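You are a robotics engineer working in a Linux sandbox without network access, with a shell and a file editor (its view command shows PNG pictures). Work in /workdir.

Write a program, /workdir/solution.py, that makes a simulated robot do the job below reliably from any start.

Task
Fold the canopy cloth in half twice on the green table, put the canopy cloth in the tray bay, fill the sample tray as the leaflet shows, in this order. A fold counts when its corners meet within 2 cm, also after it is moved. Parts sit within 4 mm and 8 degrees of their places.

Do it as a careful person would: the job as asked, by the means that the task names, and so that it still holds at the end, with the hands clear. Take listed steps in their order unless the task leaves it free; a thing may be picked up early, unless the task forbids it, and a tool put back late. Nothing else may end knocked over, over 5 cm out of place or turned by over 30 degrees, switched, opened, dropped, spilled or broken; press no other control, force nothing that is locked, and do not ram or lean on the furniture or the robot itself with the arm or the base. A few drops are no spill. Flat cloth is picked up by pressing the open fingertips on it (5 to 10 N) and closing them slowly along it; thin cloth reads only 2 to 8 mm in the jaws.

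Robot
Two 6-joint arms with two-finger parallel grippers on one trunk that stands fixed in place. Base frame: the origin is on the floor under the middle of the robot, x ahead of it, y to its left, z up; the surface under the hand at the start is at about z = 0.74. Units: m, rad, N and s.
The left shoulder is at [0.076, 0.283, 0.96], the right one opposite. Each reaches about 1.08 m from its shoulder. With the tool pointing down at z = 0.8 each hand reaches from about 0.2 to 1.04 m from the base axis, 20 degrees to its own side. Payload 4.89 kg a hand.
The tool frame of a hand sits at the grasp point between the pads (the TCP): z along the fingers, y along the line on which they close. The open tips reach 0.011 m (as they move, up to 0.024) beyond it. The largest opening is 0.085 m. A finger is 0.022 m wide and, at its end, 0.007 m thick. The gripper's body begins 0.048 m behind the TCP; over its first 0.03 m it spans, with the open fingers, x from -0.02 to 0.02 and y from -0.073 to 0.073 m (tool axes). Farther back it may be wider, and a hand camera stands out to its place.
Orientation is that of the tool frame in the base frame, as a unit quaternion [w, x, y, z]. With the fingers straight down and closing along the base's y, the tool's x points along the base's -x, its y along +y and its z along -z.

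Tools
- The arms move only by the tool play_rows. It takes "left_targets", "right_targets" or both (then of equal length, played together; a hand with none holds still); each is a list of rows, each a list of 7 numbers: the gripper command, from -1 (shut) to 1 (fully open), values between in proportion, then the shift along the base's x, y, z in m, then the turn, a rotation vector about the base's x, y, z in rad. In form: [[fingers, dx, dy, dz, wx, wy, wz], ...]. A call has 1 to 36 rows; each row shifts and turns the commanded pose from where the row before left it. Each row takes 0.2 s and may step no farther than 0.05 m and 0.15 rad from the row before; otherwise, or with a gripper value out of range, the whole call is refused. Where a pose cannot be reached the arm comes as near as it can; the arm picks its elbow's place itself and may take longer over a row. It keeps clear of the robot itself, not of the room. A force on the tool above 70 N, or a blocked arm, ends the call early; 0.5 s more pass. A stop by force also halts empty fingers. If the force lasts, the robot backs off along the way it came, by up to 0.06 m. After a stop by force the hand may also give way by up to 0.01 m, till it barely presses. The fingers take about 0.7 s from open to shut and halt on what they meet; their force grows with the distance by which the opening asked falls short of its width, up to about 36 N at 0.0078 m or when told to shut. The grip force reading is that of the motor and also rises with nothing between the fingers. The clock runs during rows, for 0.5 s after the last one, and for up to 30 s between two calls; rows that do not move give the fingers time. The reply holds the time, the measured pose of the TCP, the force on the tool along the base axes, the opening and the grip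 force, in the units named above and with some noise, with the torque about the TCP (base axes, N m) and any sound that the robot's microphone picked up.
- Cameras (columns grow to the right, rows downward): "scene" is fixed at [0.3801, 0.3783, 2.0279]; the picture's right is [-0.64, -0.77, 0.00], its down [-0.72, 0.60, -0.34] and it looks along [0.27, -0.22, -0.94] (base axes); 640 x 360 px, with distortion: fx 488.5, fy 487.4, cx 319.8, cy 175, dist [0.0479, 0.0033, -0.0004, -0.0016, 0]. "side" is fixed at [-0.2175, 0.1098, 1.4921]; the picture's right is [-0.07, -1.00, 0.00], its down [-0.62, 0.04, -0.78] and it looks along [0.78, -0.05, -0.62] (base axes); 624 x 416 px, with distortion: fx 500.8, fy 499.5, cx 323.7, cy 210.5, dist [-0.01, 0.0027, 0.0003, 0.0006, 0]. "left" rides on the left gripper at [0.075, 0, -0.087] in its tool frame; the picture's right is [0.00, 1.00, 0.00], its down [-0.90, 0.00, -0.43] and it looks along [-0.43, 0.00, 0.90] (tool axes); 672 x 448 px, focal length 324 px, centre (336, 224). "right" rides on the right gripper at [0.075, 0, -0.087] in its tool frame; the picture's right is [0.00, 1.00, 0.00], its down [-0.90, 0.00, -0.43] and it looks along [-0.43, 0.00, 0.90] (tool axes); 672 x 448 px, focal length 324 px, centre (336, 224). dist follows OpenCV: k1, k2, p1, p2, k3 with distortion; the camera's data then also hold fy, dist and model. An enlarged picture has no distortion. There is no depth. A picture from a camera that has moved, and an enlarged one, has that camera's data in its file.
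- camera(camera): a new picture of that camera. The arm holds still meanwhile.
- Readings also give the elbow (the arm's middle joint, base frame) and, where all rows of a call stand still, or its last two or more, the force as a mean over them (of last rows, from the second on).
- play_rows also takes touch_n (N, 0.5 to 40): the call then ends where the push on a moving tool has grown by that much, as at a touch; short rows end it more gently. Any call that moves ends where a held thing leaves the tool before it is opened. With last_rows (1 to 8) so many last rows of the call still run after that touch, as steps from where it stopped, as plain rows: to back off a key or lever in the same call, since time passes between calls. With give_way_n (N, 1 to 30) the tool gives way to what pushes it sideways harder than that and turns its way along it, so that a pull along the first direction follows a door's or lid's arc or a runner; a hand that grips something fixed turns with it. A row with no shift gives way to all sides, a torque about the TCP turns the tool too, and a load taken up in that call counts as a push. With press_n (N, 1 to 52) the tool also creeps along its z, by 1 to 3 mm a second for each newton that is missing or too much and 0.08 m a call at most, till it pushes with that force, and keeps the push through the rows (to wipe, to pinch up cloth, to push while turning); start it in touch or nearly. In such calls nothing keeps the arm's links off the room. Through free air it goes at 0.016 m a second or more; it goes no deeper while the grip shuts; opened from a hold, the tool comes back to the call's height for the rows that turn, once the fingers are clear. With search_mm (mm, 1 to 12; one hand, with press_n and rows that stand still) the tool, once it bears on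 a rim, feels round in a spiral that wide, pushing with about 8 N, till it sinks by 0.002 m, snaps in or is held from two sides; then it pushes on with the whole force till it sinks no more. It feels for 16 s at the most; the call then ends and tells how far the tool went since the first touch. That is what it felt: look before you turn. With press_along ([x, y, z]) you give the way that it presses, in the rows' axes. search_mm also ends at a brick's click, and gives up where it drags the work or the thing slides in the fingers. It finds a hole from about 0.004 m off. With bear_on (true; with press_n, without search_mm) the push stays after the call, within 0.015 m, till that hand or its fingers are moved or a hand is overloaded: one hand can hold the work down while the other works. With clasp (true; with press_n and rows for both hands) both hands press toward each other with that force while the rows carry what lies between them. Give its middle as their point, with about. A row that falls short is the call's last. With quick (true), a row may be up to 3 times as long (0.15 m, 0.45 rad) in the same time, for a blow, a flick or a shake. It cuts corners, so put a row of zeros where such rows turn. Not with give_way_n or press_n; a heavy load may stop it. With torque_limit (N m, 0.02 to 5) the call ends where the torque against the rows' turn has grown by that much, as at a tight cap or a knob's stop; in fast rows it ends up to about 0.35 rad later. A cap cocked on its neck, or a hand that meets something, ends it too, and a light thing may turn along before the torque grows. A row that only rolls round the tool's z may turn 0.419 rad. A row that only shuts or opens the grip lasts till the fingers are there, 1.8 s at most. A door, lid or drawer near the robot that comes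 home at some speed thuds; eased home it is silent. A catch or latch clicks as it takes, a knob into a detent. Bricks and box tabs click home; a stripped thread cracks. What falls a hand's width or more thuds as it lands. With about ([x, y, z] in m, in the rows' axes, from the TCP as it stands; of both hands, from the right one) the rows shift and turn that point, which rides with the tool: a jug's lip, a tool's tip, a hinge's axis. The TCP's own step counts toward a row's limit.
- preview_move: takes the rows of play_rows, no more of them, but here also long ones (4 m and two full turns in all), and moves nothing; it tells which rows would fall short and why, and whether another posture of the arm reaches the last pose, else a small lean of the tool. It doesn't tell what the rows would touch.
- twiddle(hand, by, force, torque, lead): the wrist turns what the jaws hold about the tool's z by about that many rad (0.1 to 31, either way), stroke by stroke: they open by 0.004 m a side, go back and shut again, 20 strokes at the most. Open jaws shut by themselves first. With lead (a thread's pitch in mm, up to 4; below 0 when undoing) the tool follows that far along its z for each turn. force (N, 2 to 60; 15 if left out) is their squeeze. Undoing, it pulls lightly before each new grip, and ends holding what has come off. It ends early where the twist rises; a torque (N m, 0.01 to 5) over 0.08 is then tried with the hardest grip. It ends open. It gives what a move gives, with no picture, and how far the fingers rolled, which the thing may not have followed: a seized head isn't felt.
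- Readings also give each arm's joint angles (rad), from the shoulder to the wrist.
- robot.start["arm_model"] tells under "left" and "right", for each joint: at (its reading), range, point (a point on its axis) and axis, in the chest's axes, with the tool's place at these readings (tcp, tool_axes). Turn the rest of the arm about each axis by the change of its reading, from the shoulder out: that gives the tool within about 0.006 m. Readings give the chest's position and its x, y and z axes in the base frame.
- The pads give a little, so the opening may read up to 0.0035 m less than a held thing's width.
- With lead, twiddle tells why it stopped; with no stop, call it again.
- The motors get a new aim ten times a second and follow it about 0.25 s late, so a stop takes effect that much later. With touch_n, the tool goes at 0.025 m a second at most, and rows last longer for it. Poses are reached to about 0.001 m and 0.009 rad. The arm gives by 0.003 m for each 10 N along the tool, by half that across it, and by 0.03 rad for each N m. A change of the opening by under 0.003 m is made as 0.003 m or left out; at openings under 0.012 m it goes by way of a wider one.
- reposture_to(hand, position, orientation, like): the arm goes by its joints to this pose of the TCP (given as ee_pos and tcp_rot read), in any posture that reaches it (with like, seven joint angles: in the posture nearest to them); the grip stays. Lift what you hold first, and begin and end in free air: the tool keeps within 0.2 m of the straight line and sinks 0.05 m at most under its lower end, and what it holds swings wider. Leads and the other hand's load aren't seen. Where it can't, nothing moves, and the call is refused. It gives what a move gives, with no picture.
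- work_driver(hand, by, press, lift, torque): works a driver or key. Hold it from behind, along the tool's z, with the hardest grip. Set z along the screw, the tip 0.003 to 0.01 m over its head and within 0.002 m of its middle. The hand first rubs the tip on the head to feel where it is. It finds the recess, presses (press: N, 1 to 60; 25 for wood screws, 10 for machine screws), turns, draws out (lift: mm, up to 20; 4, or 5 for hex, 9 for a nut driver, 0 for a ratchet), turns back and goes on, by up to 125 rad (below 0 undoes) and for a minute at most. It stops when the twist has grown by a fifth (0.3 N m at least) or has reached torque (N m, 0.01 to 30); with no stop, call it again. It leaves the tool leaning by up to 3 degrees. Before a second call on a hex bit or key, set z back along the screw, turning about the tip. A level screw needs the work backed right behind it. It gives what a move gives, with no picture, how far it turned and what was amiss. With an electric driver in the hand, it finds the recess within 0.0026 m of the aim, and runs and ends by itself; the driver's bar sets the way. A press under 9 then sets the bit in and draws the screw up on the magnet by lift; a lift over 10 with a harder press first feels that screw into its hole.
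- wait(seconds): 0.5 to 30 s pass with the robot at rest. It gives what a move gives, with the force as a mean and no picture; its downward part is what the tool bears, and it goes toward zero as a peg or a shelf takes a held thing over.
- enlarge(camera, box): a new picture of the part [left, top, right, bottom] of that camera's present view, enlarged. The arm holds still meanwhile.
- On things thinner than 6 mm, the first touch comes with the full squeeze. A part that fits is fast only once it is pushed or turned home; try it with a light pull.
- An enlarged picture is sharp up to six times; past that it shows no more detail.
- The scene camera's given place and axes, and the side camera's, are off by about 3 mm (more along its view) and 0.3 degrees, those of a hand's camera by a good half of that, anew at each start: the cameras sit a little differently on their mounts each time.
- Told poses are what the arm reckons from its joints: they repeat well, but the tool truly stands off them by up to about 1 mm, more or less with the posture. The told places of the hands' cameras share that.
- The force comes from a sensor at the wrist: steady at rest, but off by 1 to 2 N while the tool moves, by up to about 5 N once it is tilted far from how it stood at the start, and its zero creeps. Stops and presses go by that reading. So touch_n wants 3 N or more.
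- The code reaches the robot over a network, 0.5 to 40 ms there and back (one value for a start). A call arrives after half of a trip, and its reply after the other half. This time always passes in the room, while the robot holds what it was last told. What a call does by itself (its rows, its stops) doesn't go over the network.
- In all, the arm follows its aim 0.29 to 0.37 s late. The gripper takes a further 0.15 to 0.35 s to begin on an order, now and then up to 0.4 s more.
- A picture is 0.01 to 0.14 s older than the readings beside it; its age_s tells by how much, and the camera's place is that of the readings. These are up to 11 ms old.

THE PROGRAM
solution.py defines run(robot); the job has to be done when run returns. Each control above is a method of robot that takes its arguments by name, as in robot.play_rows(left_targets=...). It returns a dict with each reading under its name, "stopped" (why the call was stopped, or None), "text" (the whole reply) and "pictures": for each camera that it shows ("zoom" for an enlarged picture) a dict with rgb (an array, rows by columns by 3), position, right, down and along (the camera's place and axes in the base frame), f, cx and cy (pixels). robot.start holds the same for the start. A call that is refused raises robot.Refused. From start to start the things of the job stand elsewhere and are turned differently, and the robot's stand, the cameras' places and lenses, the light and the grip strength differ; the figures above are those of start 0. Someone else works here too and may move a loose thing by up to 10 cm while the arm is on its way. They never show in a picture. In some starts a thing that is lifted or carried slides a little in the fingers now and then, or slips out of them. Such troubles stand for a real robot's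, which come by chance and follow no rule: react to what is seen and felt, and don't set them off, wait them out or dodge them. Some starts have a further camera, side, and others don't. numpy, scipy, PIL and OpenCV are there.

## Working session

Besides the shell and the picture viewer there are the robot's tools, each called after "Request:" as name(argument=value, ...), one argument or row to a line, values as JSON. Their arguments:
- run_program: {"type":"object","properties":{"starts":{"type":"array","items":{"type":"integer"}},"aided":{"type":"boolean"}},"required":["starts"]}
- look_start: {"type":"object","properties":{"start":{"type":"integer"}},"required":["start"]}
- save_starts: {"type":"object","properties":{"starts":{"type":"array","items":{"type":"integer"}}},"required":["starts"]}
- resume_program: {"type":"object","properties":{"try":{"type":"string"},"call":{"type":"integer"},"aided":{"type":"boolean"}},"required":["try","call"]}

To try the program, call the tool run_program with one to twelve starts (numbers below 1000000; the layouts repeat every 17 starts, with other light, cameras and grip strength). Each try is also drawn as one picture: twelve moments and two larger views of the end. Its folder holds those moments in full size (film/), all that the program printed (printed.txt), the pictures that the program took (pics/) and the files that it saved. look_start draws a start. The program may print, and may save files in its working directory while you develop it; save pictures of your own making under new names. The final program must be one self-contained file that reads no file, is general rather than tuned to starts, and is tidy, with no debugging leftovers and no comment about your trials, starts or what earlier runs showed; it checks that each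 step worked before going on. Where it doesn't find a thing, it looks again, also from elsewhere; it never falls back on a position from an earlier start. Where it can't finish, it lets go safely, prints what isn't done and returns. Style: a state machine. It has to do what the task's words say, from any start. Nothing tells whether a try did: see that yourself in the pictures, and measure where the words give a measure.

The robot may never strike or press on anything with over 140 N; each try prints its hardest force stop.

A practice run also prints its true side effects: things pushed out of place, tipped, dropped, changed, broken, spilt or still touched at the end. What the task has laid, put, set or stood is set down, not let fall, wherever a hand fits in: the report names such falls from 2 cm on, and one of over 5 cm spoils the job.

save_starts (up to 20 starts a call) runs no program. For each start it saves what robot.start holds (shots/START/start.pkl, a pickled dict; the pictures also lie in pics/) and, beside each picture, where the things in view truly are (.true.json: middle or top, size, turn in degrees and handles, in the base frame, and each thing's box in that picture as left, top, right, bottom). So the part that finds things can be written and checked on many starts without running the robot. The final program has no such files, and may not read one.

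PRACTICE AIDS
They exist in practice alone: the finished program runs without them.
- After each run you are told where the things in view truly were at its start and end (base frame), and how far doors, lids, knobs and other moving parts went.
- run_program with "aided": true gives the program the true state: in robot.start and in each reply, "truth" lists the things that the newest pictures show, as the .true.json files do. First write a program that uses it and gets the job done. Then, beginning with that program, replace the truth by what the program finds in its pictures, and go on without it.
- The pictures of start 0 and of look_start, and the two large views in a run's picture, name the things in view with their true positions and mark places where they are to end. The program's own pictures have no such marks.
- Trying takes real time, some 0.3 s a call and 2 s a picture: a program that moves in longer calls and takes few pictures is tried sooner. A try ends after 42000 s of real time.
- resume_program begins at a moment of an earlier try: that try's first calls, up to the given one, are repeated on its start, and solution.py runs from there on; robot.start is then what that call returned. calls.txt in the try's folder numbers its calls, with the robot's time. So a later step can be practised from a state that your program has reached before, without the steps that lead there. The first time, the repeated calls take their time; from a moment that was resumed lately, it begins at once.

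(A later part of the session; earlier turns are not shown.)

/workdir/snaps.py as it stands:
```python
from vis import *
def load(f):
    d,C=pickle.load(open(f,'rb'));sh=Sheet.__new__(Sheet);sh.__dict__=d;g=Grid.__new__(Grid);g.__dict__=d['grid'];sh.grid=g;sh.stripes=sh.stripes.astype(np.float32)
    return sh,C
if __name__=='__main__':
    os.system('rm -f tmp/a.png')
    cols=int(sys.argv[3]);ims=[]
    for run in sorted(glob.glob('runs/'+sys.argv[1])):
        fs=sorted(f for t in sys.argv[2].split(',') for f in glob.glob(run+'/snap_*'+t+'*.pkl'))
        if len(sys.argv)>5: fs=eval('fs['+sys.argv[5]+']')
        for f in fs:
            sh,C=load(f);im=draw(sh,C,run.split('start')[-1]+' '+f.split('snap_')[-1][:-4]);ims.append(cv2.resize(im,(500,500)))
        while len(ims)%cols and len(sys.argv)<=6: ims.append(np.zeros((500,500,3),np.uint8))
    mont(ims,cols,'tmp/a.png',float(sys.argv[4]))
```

```bash
cd /workdir; sed -n 330,660p src/d_cloth.py
```

```text
        rig = self.rig
        shut = {hand: grip.shut() for hand, grip in grips.items()}
        ends = self._paths(grips, self._slack_span(shut), self.LIFT)
        ways = {hand: [rig.unwound(hand, pose) for pose in (self.hover(hand, shut[hand], 0.14), ends[hand][0])] for hand in grips}
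        return min(rig.apart({hand: grip.pose for hand, grip in grips.items()}, PINCH), rig.apart(shut),
                   *(rig.apart({hand: a.blend(b, s) for hand, (a, b) in ways.items()}) for s in np.linspace(0, 1, 6)))

    @staticmethod
    def _slack_span(poses):
        tips = [pose.p + finger_length(0.0) * pose.axes[:, 2] for pose in poses.values()]
        return max(norm(tips[0] - tips[-1]) - 0.01, 0.145)

    def _arrange(self, sheet, a, b):
        """Slides the cloth so that these tips lie where the hands can take them."""
        outline, edge = sheet.outline[::5] - sheet.middle, self.right_edge()

        def excess(turn):
            return turned(outline, turn)[:, 0].max() - turned(b.xy - sheet.middle, turn)[0]

        square = -heading(b.xy - a.xy)
        turn = min(square - np.radians([0, 15, 30]), key=lambda t: excess(t) + 0.03 * abs(t - square))
        ends = turned([a.xy - sheet.middle, b.xy - sheet.middle], turn)
        goal = np.array([edge - min(max(excess(turn) - 0.02, 0), 0.02) - ends[1, 0],
                         min(self.FAR_EDGE - ends[:, 1].max(), -0.1)])
        track = []
        for share in np.linspace(0, 1, 9)[1:]:
            xy = sheet.middle + min(2 * share, 1) * (goal - sheet.middle)
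            if share < 1:
                xy -= np.maximum(xy + turned(outline, share * turn).max(0) - [edge + 0.02, 0.07], 0)
            track.append((xy, share * (turn + np.clip(0.3 * turn, -0.4, 0.4) * sheet.area / SIDE ** 2)))
        if not self.slide("left", sheet, 0.075, track):
            return False
        self.slid, self.slides = (sheet, turn), self.slides + 1
        return True

    def _paths(self, grips, span, way):
        """The poses of the hands, span apart, along a way of (y from where they lay the cloth, z)."""
        rig = self.rig
        spots = {hand: self._lay_spot(hand, grip.lay_yaw) for hand, grip in grips.items()}
        if len(grips) > 1:
            spots["left"][0] = spots["right"][0] - span
        paths = {}
        for hand, grip in grips.items():
            end = self.level(hand, spots[hand] + [0.0, way[-1][0]], grip.lay_yaw, shift=-grip.steady * 0.056)
            leans = [end.lean if end and z < 0.038 else (0.0, 0.0) for _, z in way]
            paths[hand] = [rig.tipped(hand, at(spots[hand] + [0.0, y], z), grip.lay_yaw, lean) or rig.pose(hand)
                           for (y, z), lean in zip(way, leans)]
        return paths

    def _carry(self, grips, span, way, **options):
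        """Takes the hands along such a way; gives those that still hold the cloth."""
        self.rig.insist(self._paths(grips, span, way), **options)
        return self.holding(grips)

    def _take(self, grips, tips):
        """Lifts the cloth by these tips, draws it taut and lays it out behind them."""
        rig = self.rig
        values = {hand: min(self._worth(tip), 1.0) for hand, tip in tips.items()}
        self.approach(grips)
        if not self.pinch(grips):
            self.misses = (self.misses + 1) % 3
            self.taken = self.taken if self.misses else [tip.xy for tip in tips.values()]
            return np.mean([tip.xy for tip in tips.values()], 0) - [0.0, 0.08]
        span = self._slack_span({hand: rig.pose(hand) for hand in grips})
        self.rise(grips, 0.14)
        both = len(self._carry(grips, span, self.LIFT)) > 1
        if both:
            rig.go("left", *[self._paths(grips, wide, self.LIFT)["left"][-1] for wide in np.linspace(span, 0.38, 5)[1:]], touch_n=4)
            span = rig.tip("right")[0] - rig.tip("left")[0] - 0.003
        short = both * float(np.interp(span, [0.26, 0.32], [0.0, 0.06]))
        by_edge = both and min(values.values()) > 0.5 and span < 0.275
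        if by_edge:
            way = [(-0.34, 0.31), (-0.335, 0.13), (-0.28, 0.06), (-0.15, 0.04)]
        else:
            way = [(-0.26, 0.29 - short), (-0.21, 0.22 - short), (-0.06 - short, 0.06)]
        held = self._carry(grips, span, way + [(0.008 - short, 0.036), (-short, 0.018)], speed=0.14)
        spots = {hand: rig.tip(hand)[:2] + [0.03 * OUTWARD[hand], 0.02] for hand in held}
        self.unpinch(held, stroke=by_edge)
        self.leave(grips)
        self.slides, self.misses, self.laid = 0, 0, bool(held)
        self.known = [(xy, 0.9 * values[hand]) for hand, xy in spots.items()]
        self.taken = list(spots.values()) or [tip.xy for tip in tips.values()]
        return np.array([self.right_edge() - 0.15, -0.16])

    def fetch(self, sheet):
        """Takes the cloth by its middle from wherever it lies and lays it on the free table; gives that place."""
        rig, x = self.rig, self.right_edge() - 0.11
        spot = sheet.grid.place(np.unravel_index(sheet.depth.argmax(), sheet.depth.shape)[::-1])
        for hand in HANDS:
            poses = [rig.tipped(hand, p, rig.bearing(hand, p), opening=PINCH, most=0.6)
                     for p in (at(spot, -0.004), np.array([x, -0.22, 0.3]), np.array([x, -0.2, 0.17]), np.array([x, -0.08, 0.03]))]
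            if all(poses) and rig.room(hand, poses[0].moved(0.03 * UP), PINCH) > 0.002:
                rig.make_way(hand, self.hover(hand, poses[0], 0.2), PINCH)
                rig.go(hand, poses[0].moved(0.07 * UP))
                rig.go(hand, poses[0], touch_n=4)
                grips = {hand: Pinch(poses[0])}
                self.work_jaws(grips, PINCH, 0.0, 8)
                self.rise(grips, 0.3)
                rig.insist({hand: poses[1:]}, speed=0.14)
                self.unpinch(self.holding(grips))
                self.leave(grips)
                self.forget()
                return np.array([x, -0.15])
        return None


class Folder(ClothHands):
    """Folds the cloth in half by lifting it at its middle line with both hands and laying it down on one side."""

    INSET = 0.016
    YAWS = {"left": 0.0, "right": np.pi}

    def grips(self, sheet, share=0.5):
        """Pinches just inside the left and right edges, at this share of the way from the near edge, or None."""
        a, b, c, d = sheet.corners()
        spots = {"left": a + share * (d - a), "right": b + share * (c - b)}
        line = spots["right"] - spots["left"]
        poses = {hand: self.level(hand, xy - self.INSET * OUTWARD[hand] * unit(line), heading(line) + self.YAWS[hand])
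                 for hand, xy in spots.items()}
        if abs(heading(line)) > 0.4 or not all(poses.values()):
            return None
        return {hand: Pinch(pose) for hand, pose in poses.items()}

    def in_place(self, sheet):
        """Whether the flat cloth lies within reach, clear of the tray and of the table's front."""
        clear = self.tray.block().beside(sheet.outline).min() > 0.015 and sheet.outline[:, 1].min() > FRONT + 0.012
        return clear and abs(sheet.slant()) < 0.25 and bool(self.grips(sheet))

    def centre(self, sheet):
        goal = np.array([self.right_edge() - 0.005 - SIDE / 2, -0.165])
        return self.slide("left", sheet, 0.075, [(goal + sheet.middle - sheet.corners().mean(0), -sheet.slant())])

    def fold(self, sheet, share=0.5):
        """Turns this share of the cloth, from its near edge, under the rest; False if it was not lifted."""
        rig, grips = self.rig, self.grips(sheet, share)
        width = sheet.sides()[[0, 2]] @ [1 - share, share]
        right = self.right_edge() - self.INSET
        xs = {"left": right - width + 2 * self.INSET + 0.003, "right": right}
        paths = {hand: self._lay_poses(hand, x, 2 * share) for hand, x in xs.items()}
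        if not grips or not all(paths.values()):
            return False
        self.approach(grips)
        for hand, grip in grips.items():
            view = rig.view(hand)
            if not sheet.unmoved(view):
                return False
            if share == 0.5:
                grip.pose = self._centred(grip.pose, sheet, view)
        if not self.pinch(grips):
            return False
        rig.move({hand: [self.hover(hand, rig.pose(hand), share * SIDE + 0.015), path[0]] for hand, path in paths.items()}, speed=0.12)
        rig.move({hand: path[1:-1] for hand, path in paths.items()}, speed=0.09)
        rig.set_jaws({hand: 0.025 for hand in grips})
        rig.insist({hand: [path[-1], self.hover(hand, path[-1], 0.1)] for hand, path in paths.items()}, speed=0.12)
        return True

    def _lay_poses(self, hand, x, scale):
        """The hand's way along -y, tipping the ridge over as far as reach and room allow, or None."""
        rig, yaw = self.rig, self.YAWS[hand]
        way = [(-0.02, 0.15, 0.2), (-0.03, 0.137, 0.2), (-0.13, 0.117, 0.4), (-0.18, 0.092, 0.55), (-0.225, 0.05, 0.7),
               (-0.27, 0.008, 0.8), (-0.305, 0.04, 0.8)]
        for most in np.arange(0.8, 0.05, -0.05):
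            poses = [rig.tipped(hand, [x, y, scale * z], yaw, (0.0, min(lean, most)), most=0.55 * scale) for y, z, lean in way]
            if all(pose and rig.room(hand, pose, 0.025) > 0.002 for pose in poses):
                return poses
        return None

    def _centred(self, pose, sheet, view):
        """The pose shifted along its jaws onto the cloth's middle line, which runs just beside a stripe."""
        way, spot = left_of(toward(pose.yaw)), (pose.p + finger_length(PINCH) * pose.axes[:, 2])[:2]
        beside = np.sign(sheet.stripe_offset(sheet.corners().mean(0), way, 0.05)) * np.ptp(STRIPE_INSETS) / 2
        shift = Sheet(view, spot, 0.1, self.tray).stripe_offset(spot + beside * way, way)
        return pose.moved(at(np.clip(shift, -0.01, 0.01) * way, 0))


class Scooper(ClothHands):
    """Takes all layers of the folded cloth by an end that stands out over the table's front."""

    OVERHANG = 0.022
    GAP = 0.003
    TO_CORNER = 0.02
    FLAT = 1.3
    YAW = np.pi
    # The turned end comes down steeply, so that its free corners don't droop, and from their side, so that they trail.
    LANDING = [(0.086, 0.109, 0.2, 0.004), (0.053, 0.087, 0.2, 0.009), (0.031, 0.055, 0.25, 0.013),
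               (0.016, 0.028, 0.35, 0.01), (0.007, 0.015, 0.6, 0.004), (0.003, 0.011, 0.9, 0.0)]

    def __init__(self, rig, tray):
        super().__init__(rig, tray)
        self.x, self.front, self.depth = 0.0, FRONT, SIDE

    def choose_place(self, x, depth):
        """Measures the table's front at x, where folded cloth of this depth is to stand out over it."""
        rig = self.rig
        for aside in (0.0, -0.15, 0.15):
            rig.make_way("left", rig.facing("left", [x + aside, -0.255, 0.0], 0.35, np.pi / 2), JAW_MAX)
            front = front_edge(rig.view("left"), x)
            if front:
                break
        self.x, self.front, self.depth = x, front or FRONT, depth

    def goal(self):
        return np.array([self.x, self.front - self.OVERHANG + self.depth / 2])

    def overhang(self, sheet):
        return self.depth - (sheet.corners()[2:, 1].mean() - self.front)

    def in_place(self, sheet):
        aside = sheet.corners()[:, 0].mean() - self.x
        return abs(self.overhang(sheet) - self.OVERHANG + 0.003) < 0.009 and abs(aside) < 0.025 and abs(sheet.slant()) < 0.06

    def swing(self, sheet, turn):
        """Slides the folded cloth to where it has room, turns it there till it is square to the table, and on to its place."""
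        corners, goal = sheet.corners(), self.goal()
        middle = corners.mean(0)
        if sheet.outline[:, 1].min() < self.front:
            middle = corners[2:].mean(0) - self.depth / 2 * left_of(toward(sheet.slant()))
        turn -= sheet.slant()
        reach = np.linalg.norm(corners - sheet.middle, axis=1).max()
        pivot = np.array([min(goal[0], self.right_edge() + 0.02 - reach), max(goal[1], FRONT + reach)])
        track = [(pivot, share * turn) for share in np.linspace(0, 1, 5)] if abs(turn) > 0.4 else []
        return self.slide("left", sheet, 0.075, track + [(goal + turned(sheet.middle - middle, turn), turn)])

    @staticmethod
    def _resting(tip, yaw, lean, opening):
        """The pose with the jaws one over the other and the lower fingertip at tip."""
        pose = Pose(tip, yaw, lean)
        lower = pose.axes[:, 1] * -np.sign(pose.axes[2, 1])
        return pose.moved(-finger_length(opening) * pose.axes[:, 2] - opening / 2 * lower)

    def _work_upper_jaw(self, hand, tip, yaw, lean, openings):
        """Takes the jaws through these openings while the lower fingertip stays at tip."""
        rig = self.rig
        steps = [rig.pose(hand).p] + [self._resting(tip, yaw, lean, opening).p for opening in openings]
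        rig.jaws[hand] = openings[-1]
        rig.play({hand: [rig.row(hand, b - a, jaws=opening) for a, b, opening in zip(steps, steps[1:], openings)]
                  + [rig.row(hand)] * 2})

    def _scoop(self, hand, x, sheet):
        """Sweeps the drooping layers up with the lower finger and shuts the jaws; False if they hold nothing."""
        rig, y = self.rig, self.front - self.GAP
        way = [(0.06, 0.1, 0.8), (0.065, 0.0, 1.15), (0.04, -0.04, self.FLAT), (0.0, -0.04, self.FLAT),
               (0.0, -0.022, self.FLAT), (0.007, -0.003, self.FLAT), (0.0, -0.003, self.FLAT)]
        poses = [self._resting([x, y - back, z], self.YAW, (0.0, lean), JAW_MAX) for back, z, lean in way]
        rig.make_way(hand, poses[0], JAW_MAX)
        if not sheet.unmoved(rig.view(hand), self.front + 0.02):
            return False
        rig.go(hand, *poses[1:3])
        rig.go(hand, poses[3], speed=0.08)
        rig.go(hand, *poses[4:], speed=0.03)
        self._work_upper_jaw(hand, [x, y - 0.001, -0.001], self.YAW, (0.0, self.FLAT), np.linspace(JAW_MAX, 0.0, 9)[1:])
        if rig.width(hand) > 0.001:
            return True
        rig.set_jaws({hand: JAW_MAX})
        rig.go(hand, *poses[1::-1])
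        return False

    def _carry(self, hand, poses, speed):
        """Takes the held cloth through these poses; False, with the hand drawn off, if it has lost the cloth."""
        self.rig.go(hand, *poses, speed=speed)
        if self.holds(hand):
            return True
        self.leave([hand])
        return False

    def _let_go(self, hand):
        """Opens the jaws a little and draws the lower finger out from under the cloth."""
        rig = self.rig
        pose = rig.pose(hand)
        self._work_upper_jaw(hand, rig.tip(hand), pose.yaw, pose.lean, [0.008, 0.016])
        out = rig.pose(hand).moved(at(-0.03 * unit(pose.lean), 0.0))
        rig.insist({hand: [self.hover(hand, out, height) for height in (0.022, 0.1)]}, speed=0.1)

    def fold_place(self):
        """The x at which the left hand reaches farthest over the table's front."""
        root = self.rig.frame.from_base(self.rig.arms["left"].root)
        return float(np.clip(root[0] + 0.255, -0.2, self.right_edge() - 0.075))

    def fold(self, sheet):
        """Turns the strip's near half over onto its far half; False if it was not lifted."""
        rig, hand, corners = self.rig, "left", sheet.corners()
        x, held = corners[:2, 0].mean() + 0.003, self.overhang(sheet) - self.GAP
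        if not self._scoop(hand, x, sheet):
            return False
        to_corner, radius = corners[1, 0] - x - 0.005, self.depth / 2 - held
        end = Frame([corners[2, 0], self.front + 0.008 + self.depth / 2, 0.0], 0.0)

        def over(back, z, lean, aside=0.0):
            tip = end.to_base([aside - to_corner, -back, z])
            return self._resting(tip, self.YAW + end.yaw, turned([0.0, lean], end.yaw), 0.0)

        def arc(degrees, slack):
            angle = np.radians(degrees)
            back, z = (radius - slack) * toward(angle) + [self.depth / 2, 0.0]
            return over(back, z, np.clip(np.pi / 2 - angle - 0.3 * (degrees < 60), -most, 0.85))

        most = next((lean for lean in np.arange(0.9, 0.3, -0.05) if rig.reaches(hand, over(held, 0.011, -lean - 0.04))), 0.3)
        if self._carry(hand, [arc(14, 0.0)], 0.08) and self._carry(hand, [arc(k, 0.004) for k in (25, 45, 70, 90)], 0.1):
            end = strip_end(rig.view(hand), end)
            landing = [over(held + back, z, -min(lean, most), aside) for back, z, lean, aside in self.LANDING]
            if self._carry(hand, landing[:3], 0.08) and self._carry(hand, landing[3:], 0.05):
                self._let_go(hand)
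        return True

    def carrier(self):
        """The hand that reaches the bay with the least stretch."""
        return min(HANDS, key=lambda hand: self.rig.posture(hand, Pose(self.tray.place(BAY, 0.1), 0.0, (0.0, 0.5))).stretch)

    def _lay_poses(self, hand, x, near, length):
        """The way on which the hanging packet is laid with its held end at near, as flat as there is room for."""
        rig, turn = self.rig, self.tray.frame.yaw
        for last in np.arange(0.9, 0.45, -0.05):
            way = [(0.115, length + 0.07, 0.5), (0.11, length + 0.005, 0.5), (0.04, 0.055, (0.5 + last) / 2), (0.0, 0.018, last)]
            poses = [rig.tipped(hand, self.tray.place([x, near + y], z), self.YAW + turn, turned([0.0, lean], turn))
                     for y, z, lean in way]
            if all(poses) and min(rig.room(hand, pose, 0.018, ["tray"]) for pose in poses) > 0.008:
                return poses
        return None

    def stow(self, sheet):
        """Lays the packet in the bay; False if it was not lifted."""
        rig, hand = self.rig, self.carrier()
        x, y = sheet.corners()[:, 0].mean() - self.TO_CORNER, self.front - self.GAP
        held = self.overhang(sheet) - self.GAP
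        lift = [rig.tipped(hand, [x, y + on, z], self.YAW, (0.0, lean)) for on, z, lean in ((0.015, 0.05, 1.2), (0.08, 0.19, 0.5))]
        lay = self._lay_poses(hand, BAY[0] - self.TO_CORNER, BAY[1] - self.depth / 2 + held + 0.005, self.depth - held)
        if not lay or not all(lift) or not self._scoop(hand, x, sheet):
            return False
        if self._carry(hand, lift + lay[:1], 0.12) and self._carry(hand, lay[1:], 0.06):
            self._let_go(hand)
        return True
```

```bash
cd /workdir; cat t41.py; python t41.py '039*' 2>&1 | cut -c1-170 | head -150
```

```text
from snaps import *
R=[]
for f in sorted(glob.glob('runs/%s/snap_*inspect_flat.pkl'%sys.argv[1])):
    sh,C=load(f)
    if not sh.found or sh.area<.84*.28**2: continue
    sh.depth=cv2.distanceTransform(sh.mask.astype(np.uint8),cv2.DIST_L2,5)*.001
    P,W=map(np.array,zip(*[sh.lacks(k)[0] for k in range(4)]));H=[sum(norm(w)>.009 for _,w in sh.lacks(k)[1:]) for k in range(4)];assert np.allclose(sh.flaws(),np.linalg.norm(W,axis=1));Q=P+W;J=[np.linalg.norm(C[:,:2]-q,axis=1).argmin() for q in Q]
    L=np.linalg.norm(np.roll(Q,-1,0)-Q,axis=1)*1000;LT=np.linalg.norm(np.roll(C[J],-1,0)-C[J],axis=1)*1000
    print(f[5:8],f[14:17],f.split('snap_')[1][:9],'%.2f'%(sh.area/.28**2),*['%2d/%2d z%-2d'%(norm(W[k])*1000,norm(C[J[k],:2]-Q[k])*1000,C[J[k],2]*1000) for k in range(4)],H,L.round().astype(int),LT.round().astype(int),'shear%d'%((norm(Q[0]-Q[2])-norm(Q[1]-Q[3]))*1000))
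039 408 095_sprea 0.97  2/ 1 z1   4/ 3 z1   9/ 8 z2   1/ 2 z4  [0, 0, 0, 0] [277 277 282 281] [275 267 282 283] shear19
039 408 100_smoot 0.97  2/ 1 z1   4/ 3 z1  10/ 8 z1   1/ 1 z4  [0, 0, 0, 0] [277 275 282 281] [275 265 282 283] shear17
039 408 106_smoot 0.96  2/ 2 z1   4/ 4 z1  12/11 z2   1/ 0 z4  [0, 0, 0, 0] [277 273 281 280] [275 260 281 281] shear16
039 408 113_smoot 0.97  2/ 2 z1   4/ 2 z1  10/ 7 z1   1/ 1 z4  [0, 0, 0, 0] [277 277 281 280] [276 269 280 281] shear19
039 408 119_smoot 0.96  2/ 2 z1   3/ 3 z1   8/ 9 z5   1/ 2 z4  [0, 0, 0, 0] [275 277 280 277] [274 266 280 278] shear23
039 408 125_centr 0.94  2/ 1 z1   4/ 3 z1  10/11 z4   1/ 2 z4  [0, 0, 0, 0] [280 266 275 284] [279 253 273 285] shear26
039 408 164_sprea 0.97  2/ 1 z1   6/ 6 z4   9/ 8 z5   2/ 1 z3  [0, 0, 0, 0] [282 280 279 276] [282 266 277 277] shear-21
039 408 169_smoot 0.97  2/ 0 z1   7/ 6 z4   9/ 8 z5   2/ 1 z3  [0, 0, 0, 0] [282 280 279 276] [282 265 277 277] shear-21
039 408 174_smoot 0.97  2/ 0 z1   7/ 6 z4   8/ 8 z5   3/ 1 z3  [0, 0, 0, 0] [282 279 279 276] [282 264 276 277] shear-22
039 408 180_smoot 0.97  1/ 1 z1   5/ 5 z6   9/ 8 z5   3/ 1 z3  [0, 0, 0, 0] [281 277 279 279] [281 264 276 280] shear-22
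039 408 186_smoot 0.98  1/ 1 z1   6/ 6 z6   3/ 2 z6   2/ 1 z3  [0, 0, 0, 0] [281 279 278 279] [281 272 276 280] shear-22
039 408 193_smoot 0.98  1/ 1 z1   7/ 6 z3   2/ 2 z6   2/ 2 z3  [0, 0, 0, 0] [281 280 277 279] [283 272 275 281] shear-22
039 408 199_smoot 0.98  2/ 0 z1   6/ 6 z5   3/ 3 z6   2/ 1 z3  [0, 0, 0, 0] [282 279 277 279] [282 271 274 281] shear-21
039 409 136_sprea 0.91  8/ 6 z11  3/ 1 z1  26/23 z1   7/ 3 z1  [0, 0, 3, 0] [274 272 279 277] [269 256 260 269] shear-11
039 409 142_centr 0.89 11/ 9 z8   1/ 0 z1  12/10 z1   7/ 3 z1  [0, 0, 2, 0] [273 250 270 277] [266 244 260 269] shear-17
039 409 147_smoot 0.89 12/10 z6   1/ 1 z1  12/ 9 z1   7/ 3 z1  [0, 0, 1, 0] [274 250 270 276] [267 244 260 268] shear-17
039 409 152_smoot 0.88 12/10 z6   1/ 0 z1  16/12 z1   7/ 3 z1  [0, 0, 2, 0] [274 250 270 277] [267 242 258 268] shear-17
039 409 157_smoot 0.88 12/10 z6   1/ 0 z1  15/12 z1   6/ 3 z1  [0, 0, 2, 0] [274 250 269 276] [267 242 258 268] shear-17
039 409 163_smoot 0.90  2/ 0 z7   1/ 0 z1  15/12 z1   6/ 3 z1  [0, 0, 2, 0] [275 250 270 280] [276 242 258 278] shear-13
039 409 177_smoot 0.91  2/ 0 z7   1/ 1 z1   5/ 3 z3   6/ 3 z1  [0, 0, 0, 0] [275 252 275 279] [276 251 268 278] shear-9
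039 409 179_smoot 0.91  2/ 0 z7   1/ 1 z1   5/ 4 z3   6/ 2 z1  [0, 0, 0, 0] [275 252 275 279] [276 251 268 278] shear-9
039 409 186_smoot 0.92  1/ 0 z7   1/ 1 z1   5/ 4 z3   4/ 1 z1  [0, 0, 0, 0] [275 252 276 280] [276 250 271 280] shear-10
039 409 200_sprea 0.90  2/ 0 z7   1/ 1 z1  12/ 9 z1   9/ 6 z1  [0, 0, 2, 0] [278 250 276 281] [279 244 262 279] shear-6
039 409 205_smoot 0.90  1/ 0 z7   1/ 1 z1  13/11 z1   9/ 6 z1  [0, 0, 2, 0] [278 251 276 281] [279 245 260 279] shear-6
039 409 210_smoot 0.90  1/ 0 z7   1/ 1 z1  12/10 z1  10/ 7 z1  [0, 0, 2, 0] [278 251 274 280] [279 245 257 280] shear-4
039 409 224_smoot 0.94  2/ 0 z7   1/ 1 z1   5/ 2 z1  11/ 9 z1  [0, 0, 0, 0] [278 259 274 279] [279 256 264 280] shear0
039 409 230_smoot 0.94  2/ 0 z7   1/ 1 z1   5/ 2 z1   6/ 4 z1  [0, 0, 0, 0] [278 259 275 279] [279 256 270 280] shear-1
039 409 237_smoot 0.95  1/ 0 z7   1/ 1 z1   5/ 2 z1   3/ 2 z1  [0, 0, 0, 0] [278 259 277 280] [279 256 275 282] shear-3
039 409 264_sprea 1.00  1/ 0 z1   3/ 1 z1   3/ 0 z1   1/ 2 z8  [0, 0, 0, 0] [278 282 280 279] [277 282 280 278] shear1
039 410 107_sprea 0.91  0/ 3 z1   5/ 2 z1   3/ 2 z3   1/ 2 z8  [0, 0, 0, 0] [281 282 282 220] [281 279 278 224] shear13
039 410 135_sprea 0.95  8/ 5 z10  0/ 1 z1   7/ 5 z1   4/ 2 z1  [0, 0, 0, 0] [278 282 272 278] [276 280 268 271] shear-3
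039 410 140_smoot 0.95  8/ 5 z3   0/ 1 z1   7/ 5 z1   4/ 2 z1  [0, 0, 0, 0] [277 282 272 276] [274 280 268 271] shear-5
039 410 145_smoot 0.95  8/ 5 z3   0/ 1 z1   7/ 6 z1   5/ 2 z1  [0, 0, 0, 0] [277 282 272 277] [274 280 267 271] shear-4
039 410 151_smoot 0.95  4/ 2 z5   0/ 1 z1   7/ 6 z1   5/ 2 z1  [0, 0, 0, 0] [274 282 272 279] [273 280 267 275] shear-5
039 410 157_smoot 0.95  5/ 2 z5   0/ 2 z1   6/ 5 z1   4/ 2 z1  [0, 0, 0, 0] [274 282 273 279] [273 281 269 276] shear-4
039 410 164_smoot 0.95  6/ 3 z5   1/ 1 z1   5/ 3 z1   5/ 2 z1  [0, 0, 0, 0] [276 283 273 279] [273 283 270 276] shear-2
039 410 171_smoot 0.96  3/ 0 z4   0/ 2 z1   5/ 4 z1   5/ 3 z1  [0, 0, 0, 0] [275 283 273 279] [275 283 270 276] shear-3
039 412 082_sprea 0.99  2/ 0 z1   2/ 1 z1   0/ 1 z6   2/ 1 z3  [0, 0, 0, 0] [279 283 282 276] [279 284 282 276] shear-18
039 413 099_sprea 0.88  3/ 1 z1  22/30 z11  8/ 7 z5  11/10 z3  [0, 0, 0, 3] [270 272 276 267] [254 238 267 257] shear-32
039 413 104_smoot 0.88  3/ 1 z1  23/35 z7   8/ 7 z5  13/12 z3  [0, 1, 0, 3] [267 271 277 269] [251 233 267 257] shear-32
039 413 109_smoot 0.88  3/ 1 z1  23/34 z7   8/ 8 z4  12/11 z3  [0, 1, 0, 2] [268 271 276 268] [251 233 267 257] shear-31
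039 413 114_smoot 0.88  3/ 1 z1  23/34 z7   8/ 8 z4  19/17 z1  [0, 1, 0, 3] [268 271 276 274] [251 233 270 255] shear-34
039 413 124_smoot 0.88  3/ 0 z1  14/22 z6   8/ 7 z4  12/ 9 z1  [0, 1, 0, 3] [268 270 275 266] [265 240 270 256] shear-29
039 413 130_smoot 0.89  3/ 0 z1  14/22 z6   4/ 2 z4  16/14 z1  [0, 1, 0, 1] [268 272 277 270] [265 247 272 256] shear-30
039 413 136_smoot 0.91  3/ 0 z1  14/22 z6   4/ 3 z4   4/ 4 z2  [0, 1, 0, 0] [268 272 276 274] [265 247 269 273] shear-31
039 413 143_smoot 0.92  3/ 0 z1  14/23 z6   4/ 2 z4   4/ 4 z2  [0, 1, 0, 0] [268 275 276 274] [264 250 269 273] shear-34
039 413 153_smoot 0.92  3/ 1 z1  14/21 z6   4/ 2 z4   4/ 4 z2  [0, 1, 0, 0] [268 273 275 274] [265 249 269 273] shear-31
039 413 252_sprea 0.98  2/ 1 z5   3/ 1 z1  19/34 z5   2/ 2 z2  [0, 0, 1, 0] [283 277 280 278] [279 243 273 278] shear-1
039 413 257_smoot 0.98  2/ 2 z5   3/ 1 z1  20/33 z4   2/ 2 z2  [0, 0, 2, 0] [283 277 278 277] [279 245 272 278] shear-2
039 413 271_smoot 0.99  2/ 2 z4   3/ 2 z1  11/17 z13  2/ 2 z2  [0, 0, 0, 0] [283 282 279 278] [279 266 273 279] shear4
039 413 278_smoot 1.00  2/ 1 z4   3/ 2 z1   8/13 z13  2/ 2 z2  [0, 0, 0, 0] [283 282 281 278] [279 271 274 279] shear5
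039 413 284_smoot 1.00  2/ 1 z4   3/ 1 z1   8/14 z15  2/ 2 z2  [0, 0, 0, 0] [283 283 280 280] [281 270 274 282] shear9
039 413 323_sprea 0.98  2/ 0 z1   9/ 7 z1   5/ 4 z4   3/ 2 z2  [0, 0, 0, 0] [282 278 279 279] [276 269 275 280] shear-17
039 413 328_smoot 0.98  2/ 0 z1   9/ 7 z1   5/ 4 z4   3/ 2 z2  [0, 0, 0, 0] [282 278 279 279] [274 272 275 280] shear-17
039 413 334_smoot 0.98  1/ 1 z1   8/ 7 z1   4/ 3 z4   3/ 2 z2  [0, 0, 0, 0] [281 280 275 281] [274 276 271 283] shear-22
039 413 341_smoot 0.98  1/ 2 z1   7/ 5 z1   4/ 3 z4   3/ 2 z2  [0, 0, 0, 0] [281 280 275 282] [276 276 271 284] shear-22
039 413 347_smoot 0.98  1/ 2 z1   8/ 6 z1   4/ 3 z4   3/ 2 z2  [0, 0, 0, 0] [282 281 274 281] [275 277 271 284] shear-25
039 413 353_centr 0.97  2/ 1 z1   8/ 6 z1   4/ 3 z4   3/ 2 z2  [0, 0, 0, 0] [277 279 275 280] [271 273 272 283] shear-21
039 414 128_sprea 0.84  2/ 0 z7  12/15 z1  62/62 z6   3/ 1 z3  [0, 1, 3, 2] [282 261 289 286] [280 187 278 285] shear27
039 414 156_sprea 0.96 12/18 z1   5/ 3 z1   4/ 5 z6   3/ 0 z3  [1, 0, 0, 0] [276 280 281 279] [255 276 276 279] shear-3
039 414 161_smoot 0.96 16/24 z1   5/ 3 z1   4/ 5 z6   3/ 0 z3  [1, 0, 0, 0] [274 280 281 280] [246 276 276 280] shear-4
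039 414 171_smoot 0.96 10/14 z1   5/ 3 z1   3/ 5 z6   3/ 0 z3  [1, 0, 0, 0] [276 280 281 278] [259 277 277 277] shear-1
039 414 178_smoot 0.96 11/20 z1   5/ 3 z1   3/ 5 z6   3/ 1 z3  [1, 0, 0, 0] [278 280 280 280] [254 277 276 280] shear0
039 414 188_smoot 0.96 11/19 z1   5/ 3 z1   4/ 4 z6   3/ 0 z3  [1, 0, 0, 0] [275 280 282 278] [253 277 277 278] shear-1
039 414 228_sprea 0.98  2/ 1 z1   4/ 4 z1   4/ 4 z1   8/ 7 z9  [0, 0, 0, 0] [281 283 279 278] [278 284 272 272] shear-11
039 414 233_smoot 0.98  2/ 1 z1   4/ 3 z1   4/ 4 z1   9/ 8 z8  [0, 0, 0, 0] [281 283 276 279] [278 284 270 272] shear-10
039 414 239_smoot 0.98  2/ 1 z1   4/ 3 z1   4/ 4 z1   9/ 6 z10 [0, 0, 0, 0] [281 283 275 281] [278 284 269 276] shear-11
039 414 246_smoot 0.99  2/ 1 z1   4/ 3 z1   4/ 5 z1   7/ 6 z8  [0, 0, 0, 0] [281 282 274 283] [279 283 270 278] shear-11
039 414 252_smoot 0.97  2/ 1 z1   5/ 4 z1   4/ 5 z1  12/10 z8  [0, 0, 0, 0] [280 282 274 276] [277 282 269 266] shear-6
039 414 292_sprea 0.98  9/ 6 z2   4/ 4 z1   1/ 3 z6   4/ 1 z3  [0, 0, 0, 0] [278 283 282 277] [271 284 279 270] shear-1
039 414 297_smoot 0.98  9/ 7 z1   4/ 4 z1   1/ 3 z6   4/ 1 z3  [0, 0, 0, 0] [277 283 281 276] [272 284 279 267] shear-2
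039 414 303_smoot 0.93 10/11 z6   2/ 4 z3   1/ 3 z6   4/ 2 z2  [0, 0, 0, 0] [278 281 278 265] [271 281 277 252] shear16
039 414 309_centr 0.92 12/ 9 z6   4/ 4 z2   2/ 3 z6   3/ 1 z3  [0, 0, 0, 0] [275 283 280 258] [269 283 278 247] shear12
039 414 316_smoot 0.94  9/ 7 z1   4/ 4 z1   2/ 3 z6   3/ 1 z3  [0, 0, 0, 0] [275 283 280 264] [272 283 277 255] shear12
039 414 322_smoot 0.93 12/11 z3   2/ 3 z2   2/ 2 z6   4/ 1 z2  [0, 0, 0, 0] [276 279 277 268] [271 279 275 257] shear19
039 414 328_centr 0.91 11/ 8 z6   4/ 5 z1   2/ 3 z6   4/ 3 z3  [0, 0, 0, 0] [274 282 281 250] [267 282 279 239] shear15
039 414 368_sprea 0.99  2/ 1 z1   3/ 3 z1   3/ 3 z1  10/10 z18 [0, 0, 0, 0] [282 284 282 275] [281 286 271 269] shear-10
039 414 373_smoot 0.99  2/ 1 z1   3/ 3 z1   3/ 3 z1  15/20 z10 [0, 0, 0, 0] [282 284 281 275] [281 286 258 270] shear-9
039 414 379_smoot 0.99  2/ 1 z1   3/ 3 z1   3/ 4 z1   6/ 6 z11 [0, 0, 0, 0] [283 283 281 275] [281 285 273 270] shear-9
039 414 386_smoot 0.99  2/ 2 z1   3/ 3 z1   3/ 4 z1   6/ 5 z8  [0, 0, 0, 0] [282 283 281 278] [281 285 276 272] shear-10
039 414 392_smoot 0.99  2/ 1 z1   3/ 2 z1   3/ 4 z1   6/ 4 z11 [0, 0, 0, 0] [282 283 281 278] [281 285 275 275] shear-10
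039 417 072_sprea 0.91  3/ 3 z8   3/ 1 z2   9/ 6 z1  14/16 z4  [0, 0, 0, 1] [284 283 279 250] [281 275 270 235] shear-18
039 417 077_smoot 0.91  3/ 3 z8   3/ 1 z2   7/ 4 z1  11/12 z4  [0, 0, 0, 1] [284 282 277 246] [281 277 268 235] shear-17
039 417 082_smoot 0.90  4/ 3 z8   3/ 1 z2   7/ 4 z1   9/ 8 z1  [0, 0, 0, 1] [284 282 277 237] [281 277 265 235] shear-10
039 417 088_smoot 0.91  3/ 3 z8   3/ 1 z2   4/ 2 z1   9/ 8 z1  [0, 0, 0, 1] [285 282 276 236] [281 279 266 235] shear-10
039 417 098_smoot 0.93  4/ 3 z8   2/ 1 z2   5/ 2 z1  14/12 z1  [0, 0, 0, 1] [284 282 276 261] [281 279 266 251] shear-14
039 417 105_smoot 0.95  4/ 3 z8   3/ 1 z2   4/ 1 z1  11/ 8 z1  [0, 0, 0, 0] [284 283 278 265] [281 281 270 257] shear-14
039 417 107_smoot 0.95  3/ 2 z8   3/ 0 z2   4/ 2 z1  11/ 9 z1  [0, 0, 0, 0] [284 283 278 265] [281 281 270 257] shear-15
039 417 146_sprea 1.00  9/ 7 z10  2/ 0 z1   8/ 6 z1   4/ 1 z1  [0, 0, 0, 0] [284 280 279 283] [277 275 275 278] shear0
039 417 151_smoot 1.00 11/11 z6   2/ 0 z2   8/ 6 z1   3/ 1 z1  [0, 0, 0, 0] [285 281 279 280] [274 276 275 278] shear-1
039 417 156_smoot 0.99 11/11 z6   2/ 0 z2   8/ 6 z1   3/ 1 z1  [0, 0, 0, 0] [285 281 279 280] [274 276 275 278] shear-1
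039 417 162_smoot 1.00  8/ 7 z8   1/ 1 z2   9/ 6 z1   4/ 1 z1  [0, 0, 0, 0] [283 282 279 282] [275 277 275 280] shear0
039 417 168_smoot 0.99  9/ 9 z8   1/ 0 z3   7/ 4 z1   4/ 1 z1  [0, 0, 0, 0] [284 281 279 282] [275 278 275 281] shear0
039 417 175_smoot 1.00  9/ 9 z5   1/ 0 z2   7/ 4 z1   4/ 0 z1  [0, 0, 0, 0] [284 283 279 282] [275 279 275 283] shear1
039 417 182_smoot 1.00  8/ 9 z5   1/ 0 z2   6/ 2 z1   4/ 1 z1  [0, 0, 0, 0] [284 284 279 282] [275 281 276 283] shear1
039 417 188_smoot 1.00  8/ 8 z6   1/ 1 z2   6/ 4 z1   4/ 2 z1  [0, 0, 0, 0] [282 284 280 283] [272 282 276 282] shear2
039 417 194_smoot 0.99  9/ 9 z6   1/ 1 z2   6/ 4 z1   4/ 2 z1  [0, 0, 0, 0] [282 282 280 283] [273 280 276 282] shear2
039 417 233_sprea 0.94  2/ 2 z6   5/ 3 z5  10/ 7 z1  10/ 8 z2  [0, 0, 3, 3] [282 275 281 276] [279 265 272 271] shear1
039 417 238_smoot 0.94  2/ 2 z6   5/ 3 z5   8/ 6 z1  10/ 8 z2  [0, 0, 3, 3] [282 274 279 276] [279 266 269 271] shear0
039 417 243_smoot 0.94  2/ 2 z6   5/ 3 z5   8/ 6 z1  12/10 z1  [0, 0, 2, 4] [283 274 278 277] [279 266 265 272] shear0
039 417 257_smoot 0.96  2/ 2 z6   5/ 3 z5   4/ 1 z1  12/ 9 z1  [0, 0, 0, 3] [282 276 276 277] [278 272 267 273] shear0
039 417 271_smoot 0.99  2/ 0 z6   5/ 5 z5   4/ 2 z1  10/ 7 z1  [0, 0, 0, 0] [281 279 280 282] [278 275 270 282] shear-2
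039 417 278_smoot 0.99  2/ 2 z6   4/ 3 z5   4/ 2 z1   8/ 6 z1  [0, 0, 0, 0] [281 281 281 284] [277 276 273 285] shear-4
039 417 280_smoot 0.99  2/ 2 z6   4/ 3 z5   4/ 1 z1   8/ 7 z1  [0, 0, 0, 0] [281 281 281 283] [277 276 273 285] shear-4
039 418 246_sprea 0.90  3/ 2 z3   0/ 1 z1  52/83 z24 12/12 z5  [0, 0, 3, 2] [278 276 285 284] [278 210 251 273] shear6
039 418 305_sprea 0.98  0/ 1 z1   3/ 1 z1   7/14 z20  2/ 1 z5  [0, 0, 0, 0] [279 283 281 279] [280 272 272 279] shear-6
039 418 310_smoot 0.98  0/ 1 z1   3/ 0 z1  14/19 z12  2/ 1 z5  [0, 0, 0, 0] [280 283 280 279] [280 267 269 279] shear-6
039 418 316_smoot 0.96  0/ 1 z1   3/ 0 z1   9/12 z9   2/ 1 z5  [0, 0, 1, 0] [280 280 275 284] [282 271 266 284] shear8
039 418 323_smoot 0.97  0/ 1 z1   3/ 1 z1   8/ 8 z8   1/ 0 z5  [0, 0, 1, 0] [280 280 276 284] [282 274 268 284] shear8
039 418 333_smoot 0.98  0/ 1 z1   3/ 0 z1   9/10 z9   1/ 1 z5  [0, 0, 0, 0] [280 282 279 282] [281 278 268 282] shear4
039 418 373_sprea 1.00  1/ 1 z4  10/11 z1   2/ 2 z5   3/ 1 z3  [0, 0, 0, 0] [285 284 279 279] [275 284 275 279] shear-14
039 418 378_smoot 1.00  1/ 1 z4  11/11 z1   2/ 2 z5   3/ 1 z3  [0, 0, 0, 0] [285 283 279 279] [274 284 275 279] shear-14
039 418 384_smoot 0.99  0/ 1 z4  10/ 9 z1   3/ 2 z4   3/ 2 z3  [0, 0, 0, 0] [283 284 277 283] [274 285 271 285] shear-18
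039 418 391_smoot 0.99  1/ 0 z4   9/ 9 z1   3/ 2 z4   2/ 2 z3  [0, 0, 0, 0] [283 283 276 283] [274 284 271 285] shear-18
039 418 397_smoot 0.97  0/ 1 z2  10/11 z2   3/ 4 z4   3/ 1 z3  [0, 0, 0, 0] [278 281 274 282] [267 282 268 283] shear-23
039 418 403_centr 0.97  1/ 1 z4  10/11 z2   2/ 1 z5   3/ 2 z3  [0, 0, 0, 0] [276 276 280 283] [266 276 276 285] shear-20
039 420 076_sprea 0.97 14/13 z14  7/ 5 z10  4/ 3 z1   9/10 z14 [0, 0, 0, 0] [280 280 278 277] [270 274 268 260] shear-22
039 420 081_smoot 0.97 16/25 z7   7/ 5 z10  4/ 3 z1   9/ 9 z14 [0, 0, 0, 0] [280 280 279 277] [261 274 268 253] shear-22
039 420 086_smoot 0.97 16/25 z7   5/ 4 z8   4/ 3 z1   8/10 z14 [0, 0, 0, 0] [280 279 279 277] [261 275 268 253] shear-22
039 420 091_smoot 0.97 15/24 z7   5/ 4 z8   4/ 3 z1  16/11 z8  [0, 0, 0, 0] [279 279 276 278] [261 275 267 250] shear-20
039 420 097_smoot 0.97  9/ 9 z15  5/ 4 z8   4/ 3 z1  15/11 z8  [0, 0, 0, 0] [279 279 276 278] [272 275 267 261] shear-21
039 420 103_smoot 0.88 10/ 9 z15  5/ 4 z8   4/ 3 z1  13/10 z6  [0, 0, 0, 2] [277 282 273 246] [270 278 262 233] shear-46
039 420 110_smoot 0.89  7/ 5 z14  5/ 3 z8   4/ 3 z1  13/10 z6  [0, 0, 0, 2] [278 282 272 246] [273 278 262 235] shear-45
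039 420 117_smoot 0.89  7/ 5 z14  4/ 3 z8   4/ 3 z1   5/ 3 z5  [0, 0, 0, 2] [278 281 273 245] [273 277 266 239] shear-43
039 420 123_smoot 0.89  7/ 5 z14  5/ 4 z8   4/ 3 z1   5/ 3 z5  [0, 0, 0, 2] [277 282 272 246] [272 277 266 240] shear-44
039 420 151_sprea 0.97 11/ 6 z10  7/ 7 z15  4/ 6 z8   3/ 1 z2  [0, 0, 0, 0] [277 281 280 278] [264 275 274 273] shear8
039 420 156_smoot 0.97 13/11 z6   7/ 7 z15  3/ 5 z8   3/ 1 z2  [0, 0, 0, 0] [279 281 279 275] [261 275 274 273] shear7
039 420 161_smoot 0.97 12/11 z6  10/15 z7   3/ 5 z8   4/ 1 z2  [0, 0, 0, 0] [279 282 280 275] [256 269 274 273] shear6
039 420 167_smoot 0.97 12/11 z12 10/15 z7   4/ 5 z8   3/ 1 z2  [0, 0, 0, 0] [277 280 279 278] [264 268 273 265] shear7
039 420 173_smoot 0.96 12/12 z12  8/10 z14  3/ 5 z8   4/ 1 z2  [0, 0, 0, 0] [275 279 278 279] [265 271 273 265] shear9
039 420 180_smoot 0.97 10/ 8 z7   8/10 z14  3/ 5 z8   4/ 1 z2  [0, 0, 0, 0] [276 279 278 278] [259 271 273 277] shear10
039 420 187_smoot 0.97 11/ 9 z7   7/ 9 z13  4/ 5 z8   3/ 1 z2  [0, 0, 0, 0] [278 280 279 278] [261 272 273 277] shear9
039 420 193_smoot 0.93  9/ 4 z10  8/ 9 z13  4/ 5 z8   4/ 1 z1  [0, 0, 0, 0] [269 278 275 278] [259 270 269 274] shear21
039 420 199_smoot 0.93  9/ 4 z10  8/ 9 z14  4/ 5 z8   4/ 1 z1  [0, 0, 0, 0] [270 277 276 278] [259 270 269 274] shear21
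039 420 372_sprea 0.97  3/ 2 z3   3/ 4 z1   3/ 1 z1  12/14 z1  [0, 0, 0, 0] [282 282 280 270] [280 283 274 254] shear-19
039 420 377_smoot 0.96  2/ 0 z3   3/ 4 z1   3/ 2 z1  15/13 z1  [0, 0, 0, 0] [282 283 277 269] [280 283 272 255] shear-17
039 420 383_smoot 0.97  4/ 3 z3   3/ 4 z1   3/ 2 z1  10/18 z1  [0, 0, 0, 0] [282 283 278 270] [280 284 276 249] shear-18
039 420 390_smoot 0.97  0/ 2 z3   3/ 4 z1   3/ 1 z1  11/20 z1  [0, 0, 0, 0] [281 282 278 268] [279 283 275 250] shear-23
039 420 396_smoot 0.97  2/ 1 z3   4/ 5 z1   3/ 1 z1  11/20 z1  [0, 0, 0, 0] [281 281 277 270] [278 283 274 249] shear-18
039 420 436_sprea 0.98 12/11 z13  2/ 2 z6   2/ 2 z2   4/ 2 z2  [0, 0, 0, 0] [278 278 283 276] [273 278 281 263] shear6
039 420 441_smoot 0.97 13/15 z11  1/ 1 z6   2/ 1 z2   3/ 1 z2  [0, 0, 0, 0] [278 278 283 275] [272 278 281 259] shear7
039 420 447_smoot 0.98 10/10 z8   2/ 1 z6   2/ 2 z2   3/ 2 z2  [0, 0, 0, 0] [282 278 282 275] [270 278 281 274] shear10
039 420 454_smoot 0.98  9/ 9 z8   2/ 1 z6   2/ 1 z2   3/ 2 z2  [0, 0, 0, 0] [283 278 282 276] [272 279 281 274] shear9
039 420 460_smoot 0.98 10/10 z13  1/ 1 z6   1/ 1 z2   3/ 1 z2  [0, 0, 0, 0] [279 281 282 276] [277 282 281 265] shear11
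039 422 070_sprea 0.97  2/ 2 z8   3/ 4 z1   9/12 z3   3/ 0 z2  [0, 0, 0, 0] [278 276 275 279] [276 278 264 279] shear6
039 422 075_smoot 0.97  2/ 2 z8   3/ 3 z1   8/10 z3   3/ 0 z2  [0, 0, 0, 0] [278 276 274 279] [276 278 266 279] shear6
039 422 081_smoot 0.97  2/ 2 z8   3/ 3 z1   3/ 4 z3   3/ 0 z2  [0, 0, 0, 0] [278 277 274 279] [276 277 272 279] shear6
039 423 070_sprea 0.95  1/ 0 z1   5/ 3 z1  10/10 z6   2/ 2 z1  [0, 0, 1, 0] [277 277 268 282] [275 272 256 285] shear11
039 423 076_centr 0.95  1/ 0 z1   4/ 3 z1   8/ 7 z6   3/ 3 z1  [0, 0, 1, 0] [279 274 265 284] [278 268 256 287] shear14
039 423 081_smoot 0.95  2/ 0 z1   4/ 3 z1  10/10 z6   3/ 3 z1  [0, 0, 1, 0] [279 274 265 284] [278 268 253 287] shear14
```

```bash
cd /workdir; cat flat.py; cat flip.py; cat hist.py; cat nn.sh; nproc; free -g; df -h . | tail -1
```

```text
# flat.py RUNGLOB : last flat snap, strip, packet, bay per run
from snaps import *
ims=[]
for run in sorted(glob.glob('runs/'+sys.argv[1])):
    fs=sorted(glob.glob(run+'/snap_*.pkl'))
    k=[i for i,f in enumerate(fs) if 'fold_once-' in f]
    if not k or len(sys.argv)>3 and run.split('start')[-1] not in sys.argv[3].split(','): continue
    for f in [fs[k[-1]-1],fs[k[-1]]]+[f for f in fs if 'fold_again-' in f][-1:]+[f for f in fs if 'stow-' in f][-1:]:
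        sh,C=load(f);im=sh.rgb[...,::-1].copy()
        im=np.clip(im*1.5,0,255).astype(np.uint8)
        for p in C: cv2.circle(im,tuple(int(round(x)) for x in sh.grid.cell(p)),2,(0,0,255),-1)
        c=sh.grid.cell(sh.middle).astype(int);r=170 if sh.area>.03 else 100
        im=cv2.resize(im[max(c[1]-r,0):c[1]+r,max(c[0]-r,0):c[0]+r][::-1],(400,400),interpolation=cv2.INTER_CUBIC)
        cv2.putText(im,run.split('start')[-1],(5,18),0,0.6,(255,255,0),2);ims.append(im)
mont(ims,4,'tmp/a.png',float(sys.argv[2]))
import sys,re,ast,glob,numpy as np
# corners relative to the left fingertips through the second fold
for f in sorted(glob.glob('runs/%s/notes.txt'%sys.argv[1])):
    L=open(f).read().split('STATE fold_again')
    if len(L)<2 or len(sys.argv)>2 and f.split('start')[1][:3] not in sys.argv[2]: continue
    print(f[5:17],open(f.replace('notes','end')).read().strip().split('\n')[-1]);tip=None;mov=None;rows=[]
    for l in L[-1].split('STATE')[0].split('\n'):
        m=re.match(r"\d+ \d+ l \[(.*?)\]",l)
        if m: tip=np.array(m[1].split(),float)
        if '[[' in l:
            C=np.array(ast.literal_eval(l[l.index('[['):l.index(']]')+2]))
            if mov is None: o=np.argsort(C[:,1]);mov=sorted(o[:2],key=lambda k:C[k,2]);sta=o[2:]
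            print('  tip %4d %4d %3d'%tuple(tip),'| moving',*['%4d,%4d,%4d '%tuple(C[k]-tip) for k in mov],'| still',*['%4d,%4d,%2d '%tuple(C[k]) for k in sta])
import sys,re,ast,numpy as np
# per snap: each true corner's place/height and which corners were pinched since
for n in sys.argv[2].split(','):
    print('==',n);C=None;acts=[]
    for l in open('runs/%s_start%s/notes.txt'%(sys.argv[1],n)):
        if 'SNAP' in l:
            C=np.array(ast.literal_eval(l[l.index('[['):l.index(']]')+2]))
            print(l.split()[0].rjust(3),' '.join(acts).ljust(16),l.split()[3].split('-')[0][:6].ljust(6),' '.join('%4d,%4d,%2d'%tuple(c) for c in C),l[l.index('area'):].split()[0][4:],l[l.index('flaws')+6:].strip() if float(l[l.index('area')+4:].split()[0])>.84 else '');acts=[]
            if 'fold_once-' in l: break
        m=re.match(r"\d+ \d+ ([lr]) \[(.*?)\] F.* w([\d.]+) \['press_n', 'press_along'\]",l)
        if m and float(m[3])<8 and C is not None:
            p=np.array(m[2].split(),float);d=np.linalg.norm(C[:,:2]-p[:2],axis=1);acts.append('%s%d:%d'%(m[1],d.argmin(),d.min()))
#!/bin/bash
# nn.sh run start from to : condensed notes
awk -v a=${3:-0} -v b=${4:-9999} '$1>=a && $1<=b' runs/$1_start$2/notes.txt | grep -v "  ! $" | grep -v STATE | cut -c1-${5:-170}
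2
               total        used        free      shared  buff/cache   available
Mem:               3           0           2           0           1           3
Swap:              0           0           0
/dev/vda        252G  7.5G   74G  10% /
```

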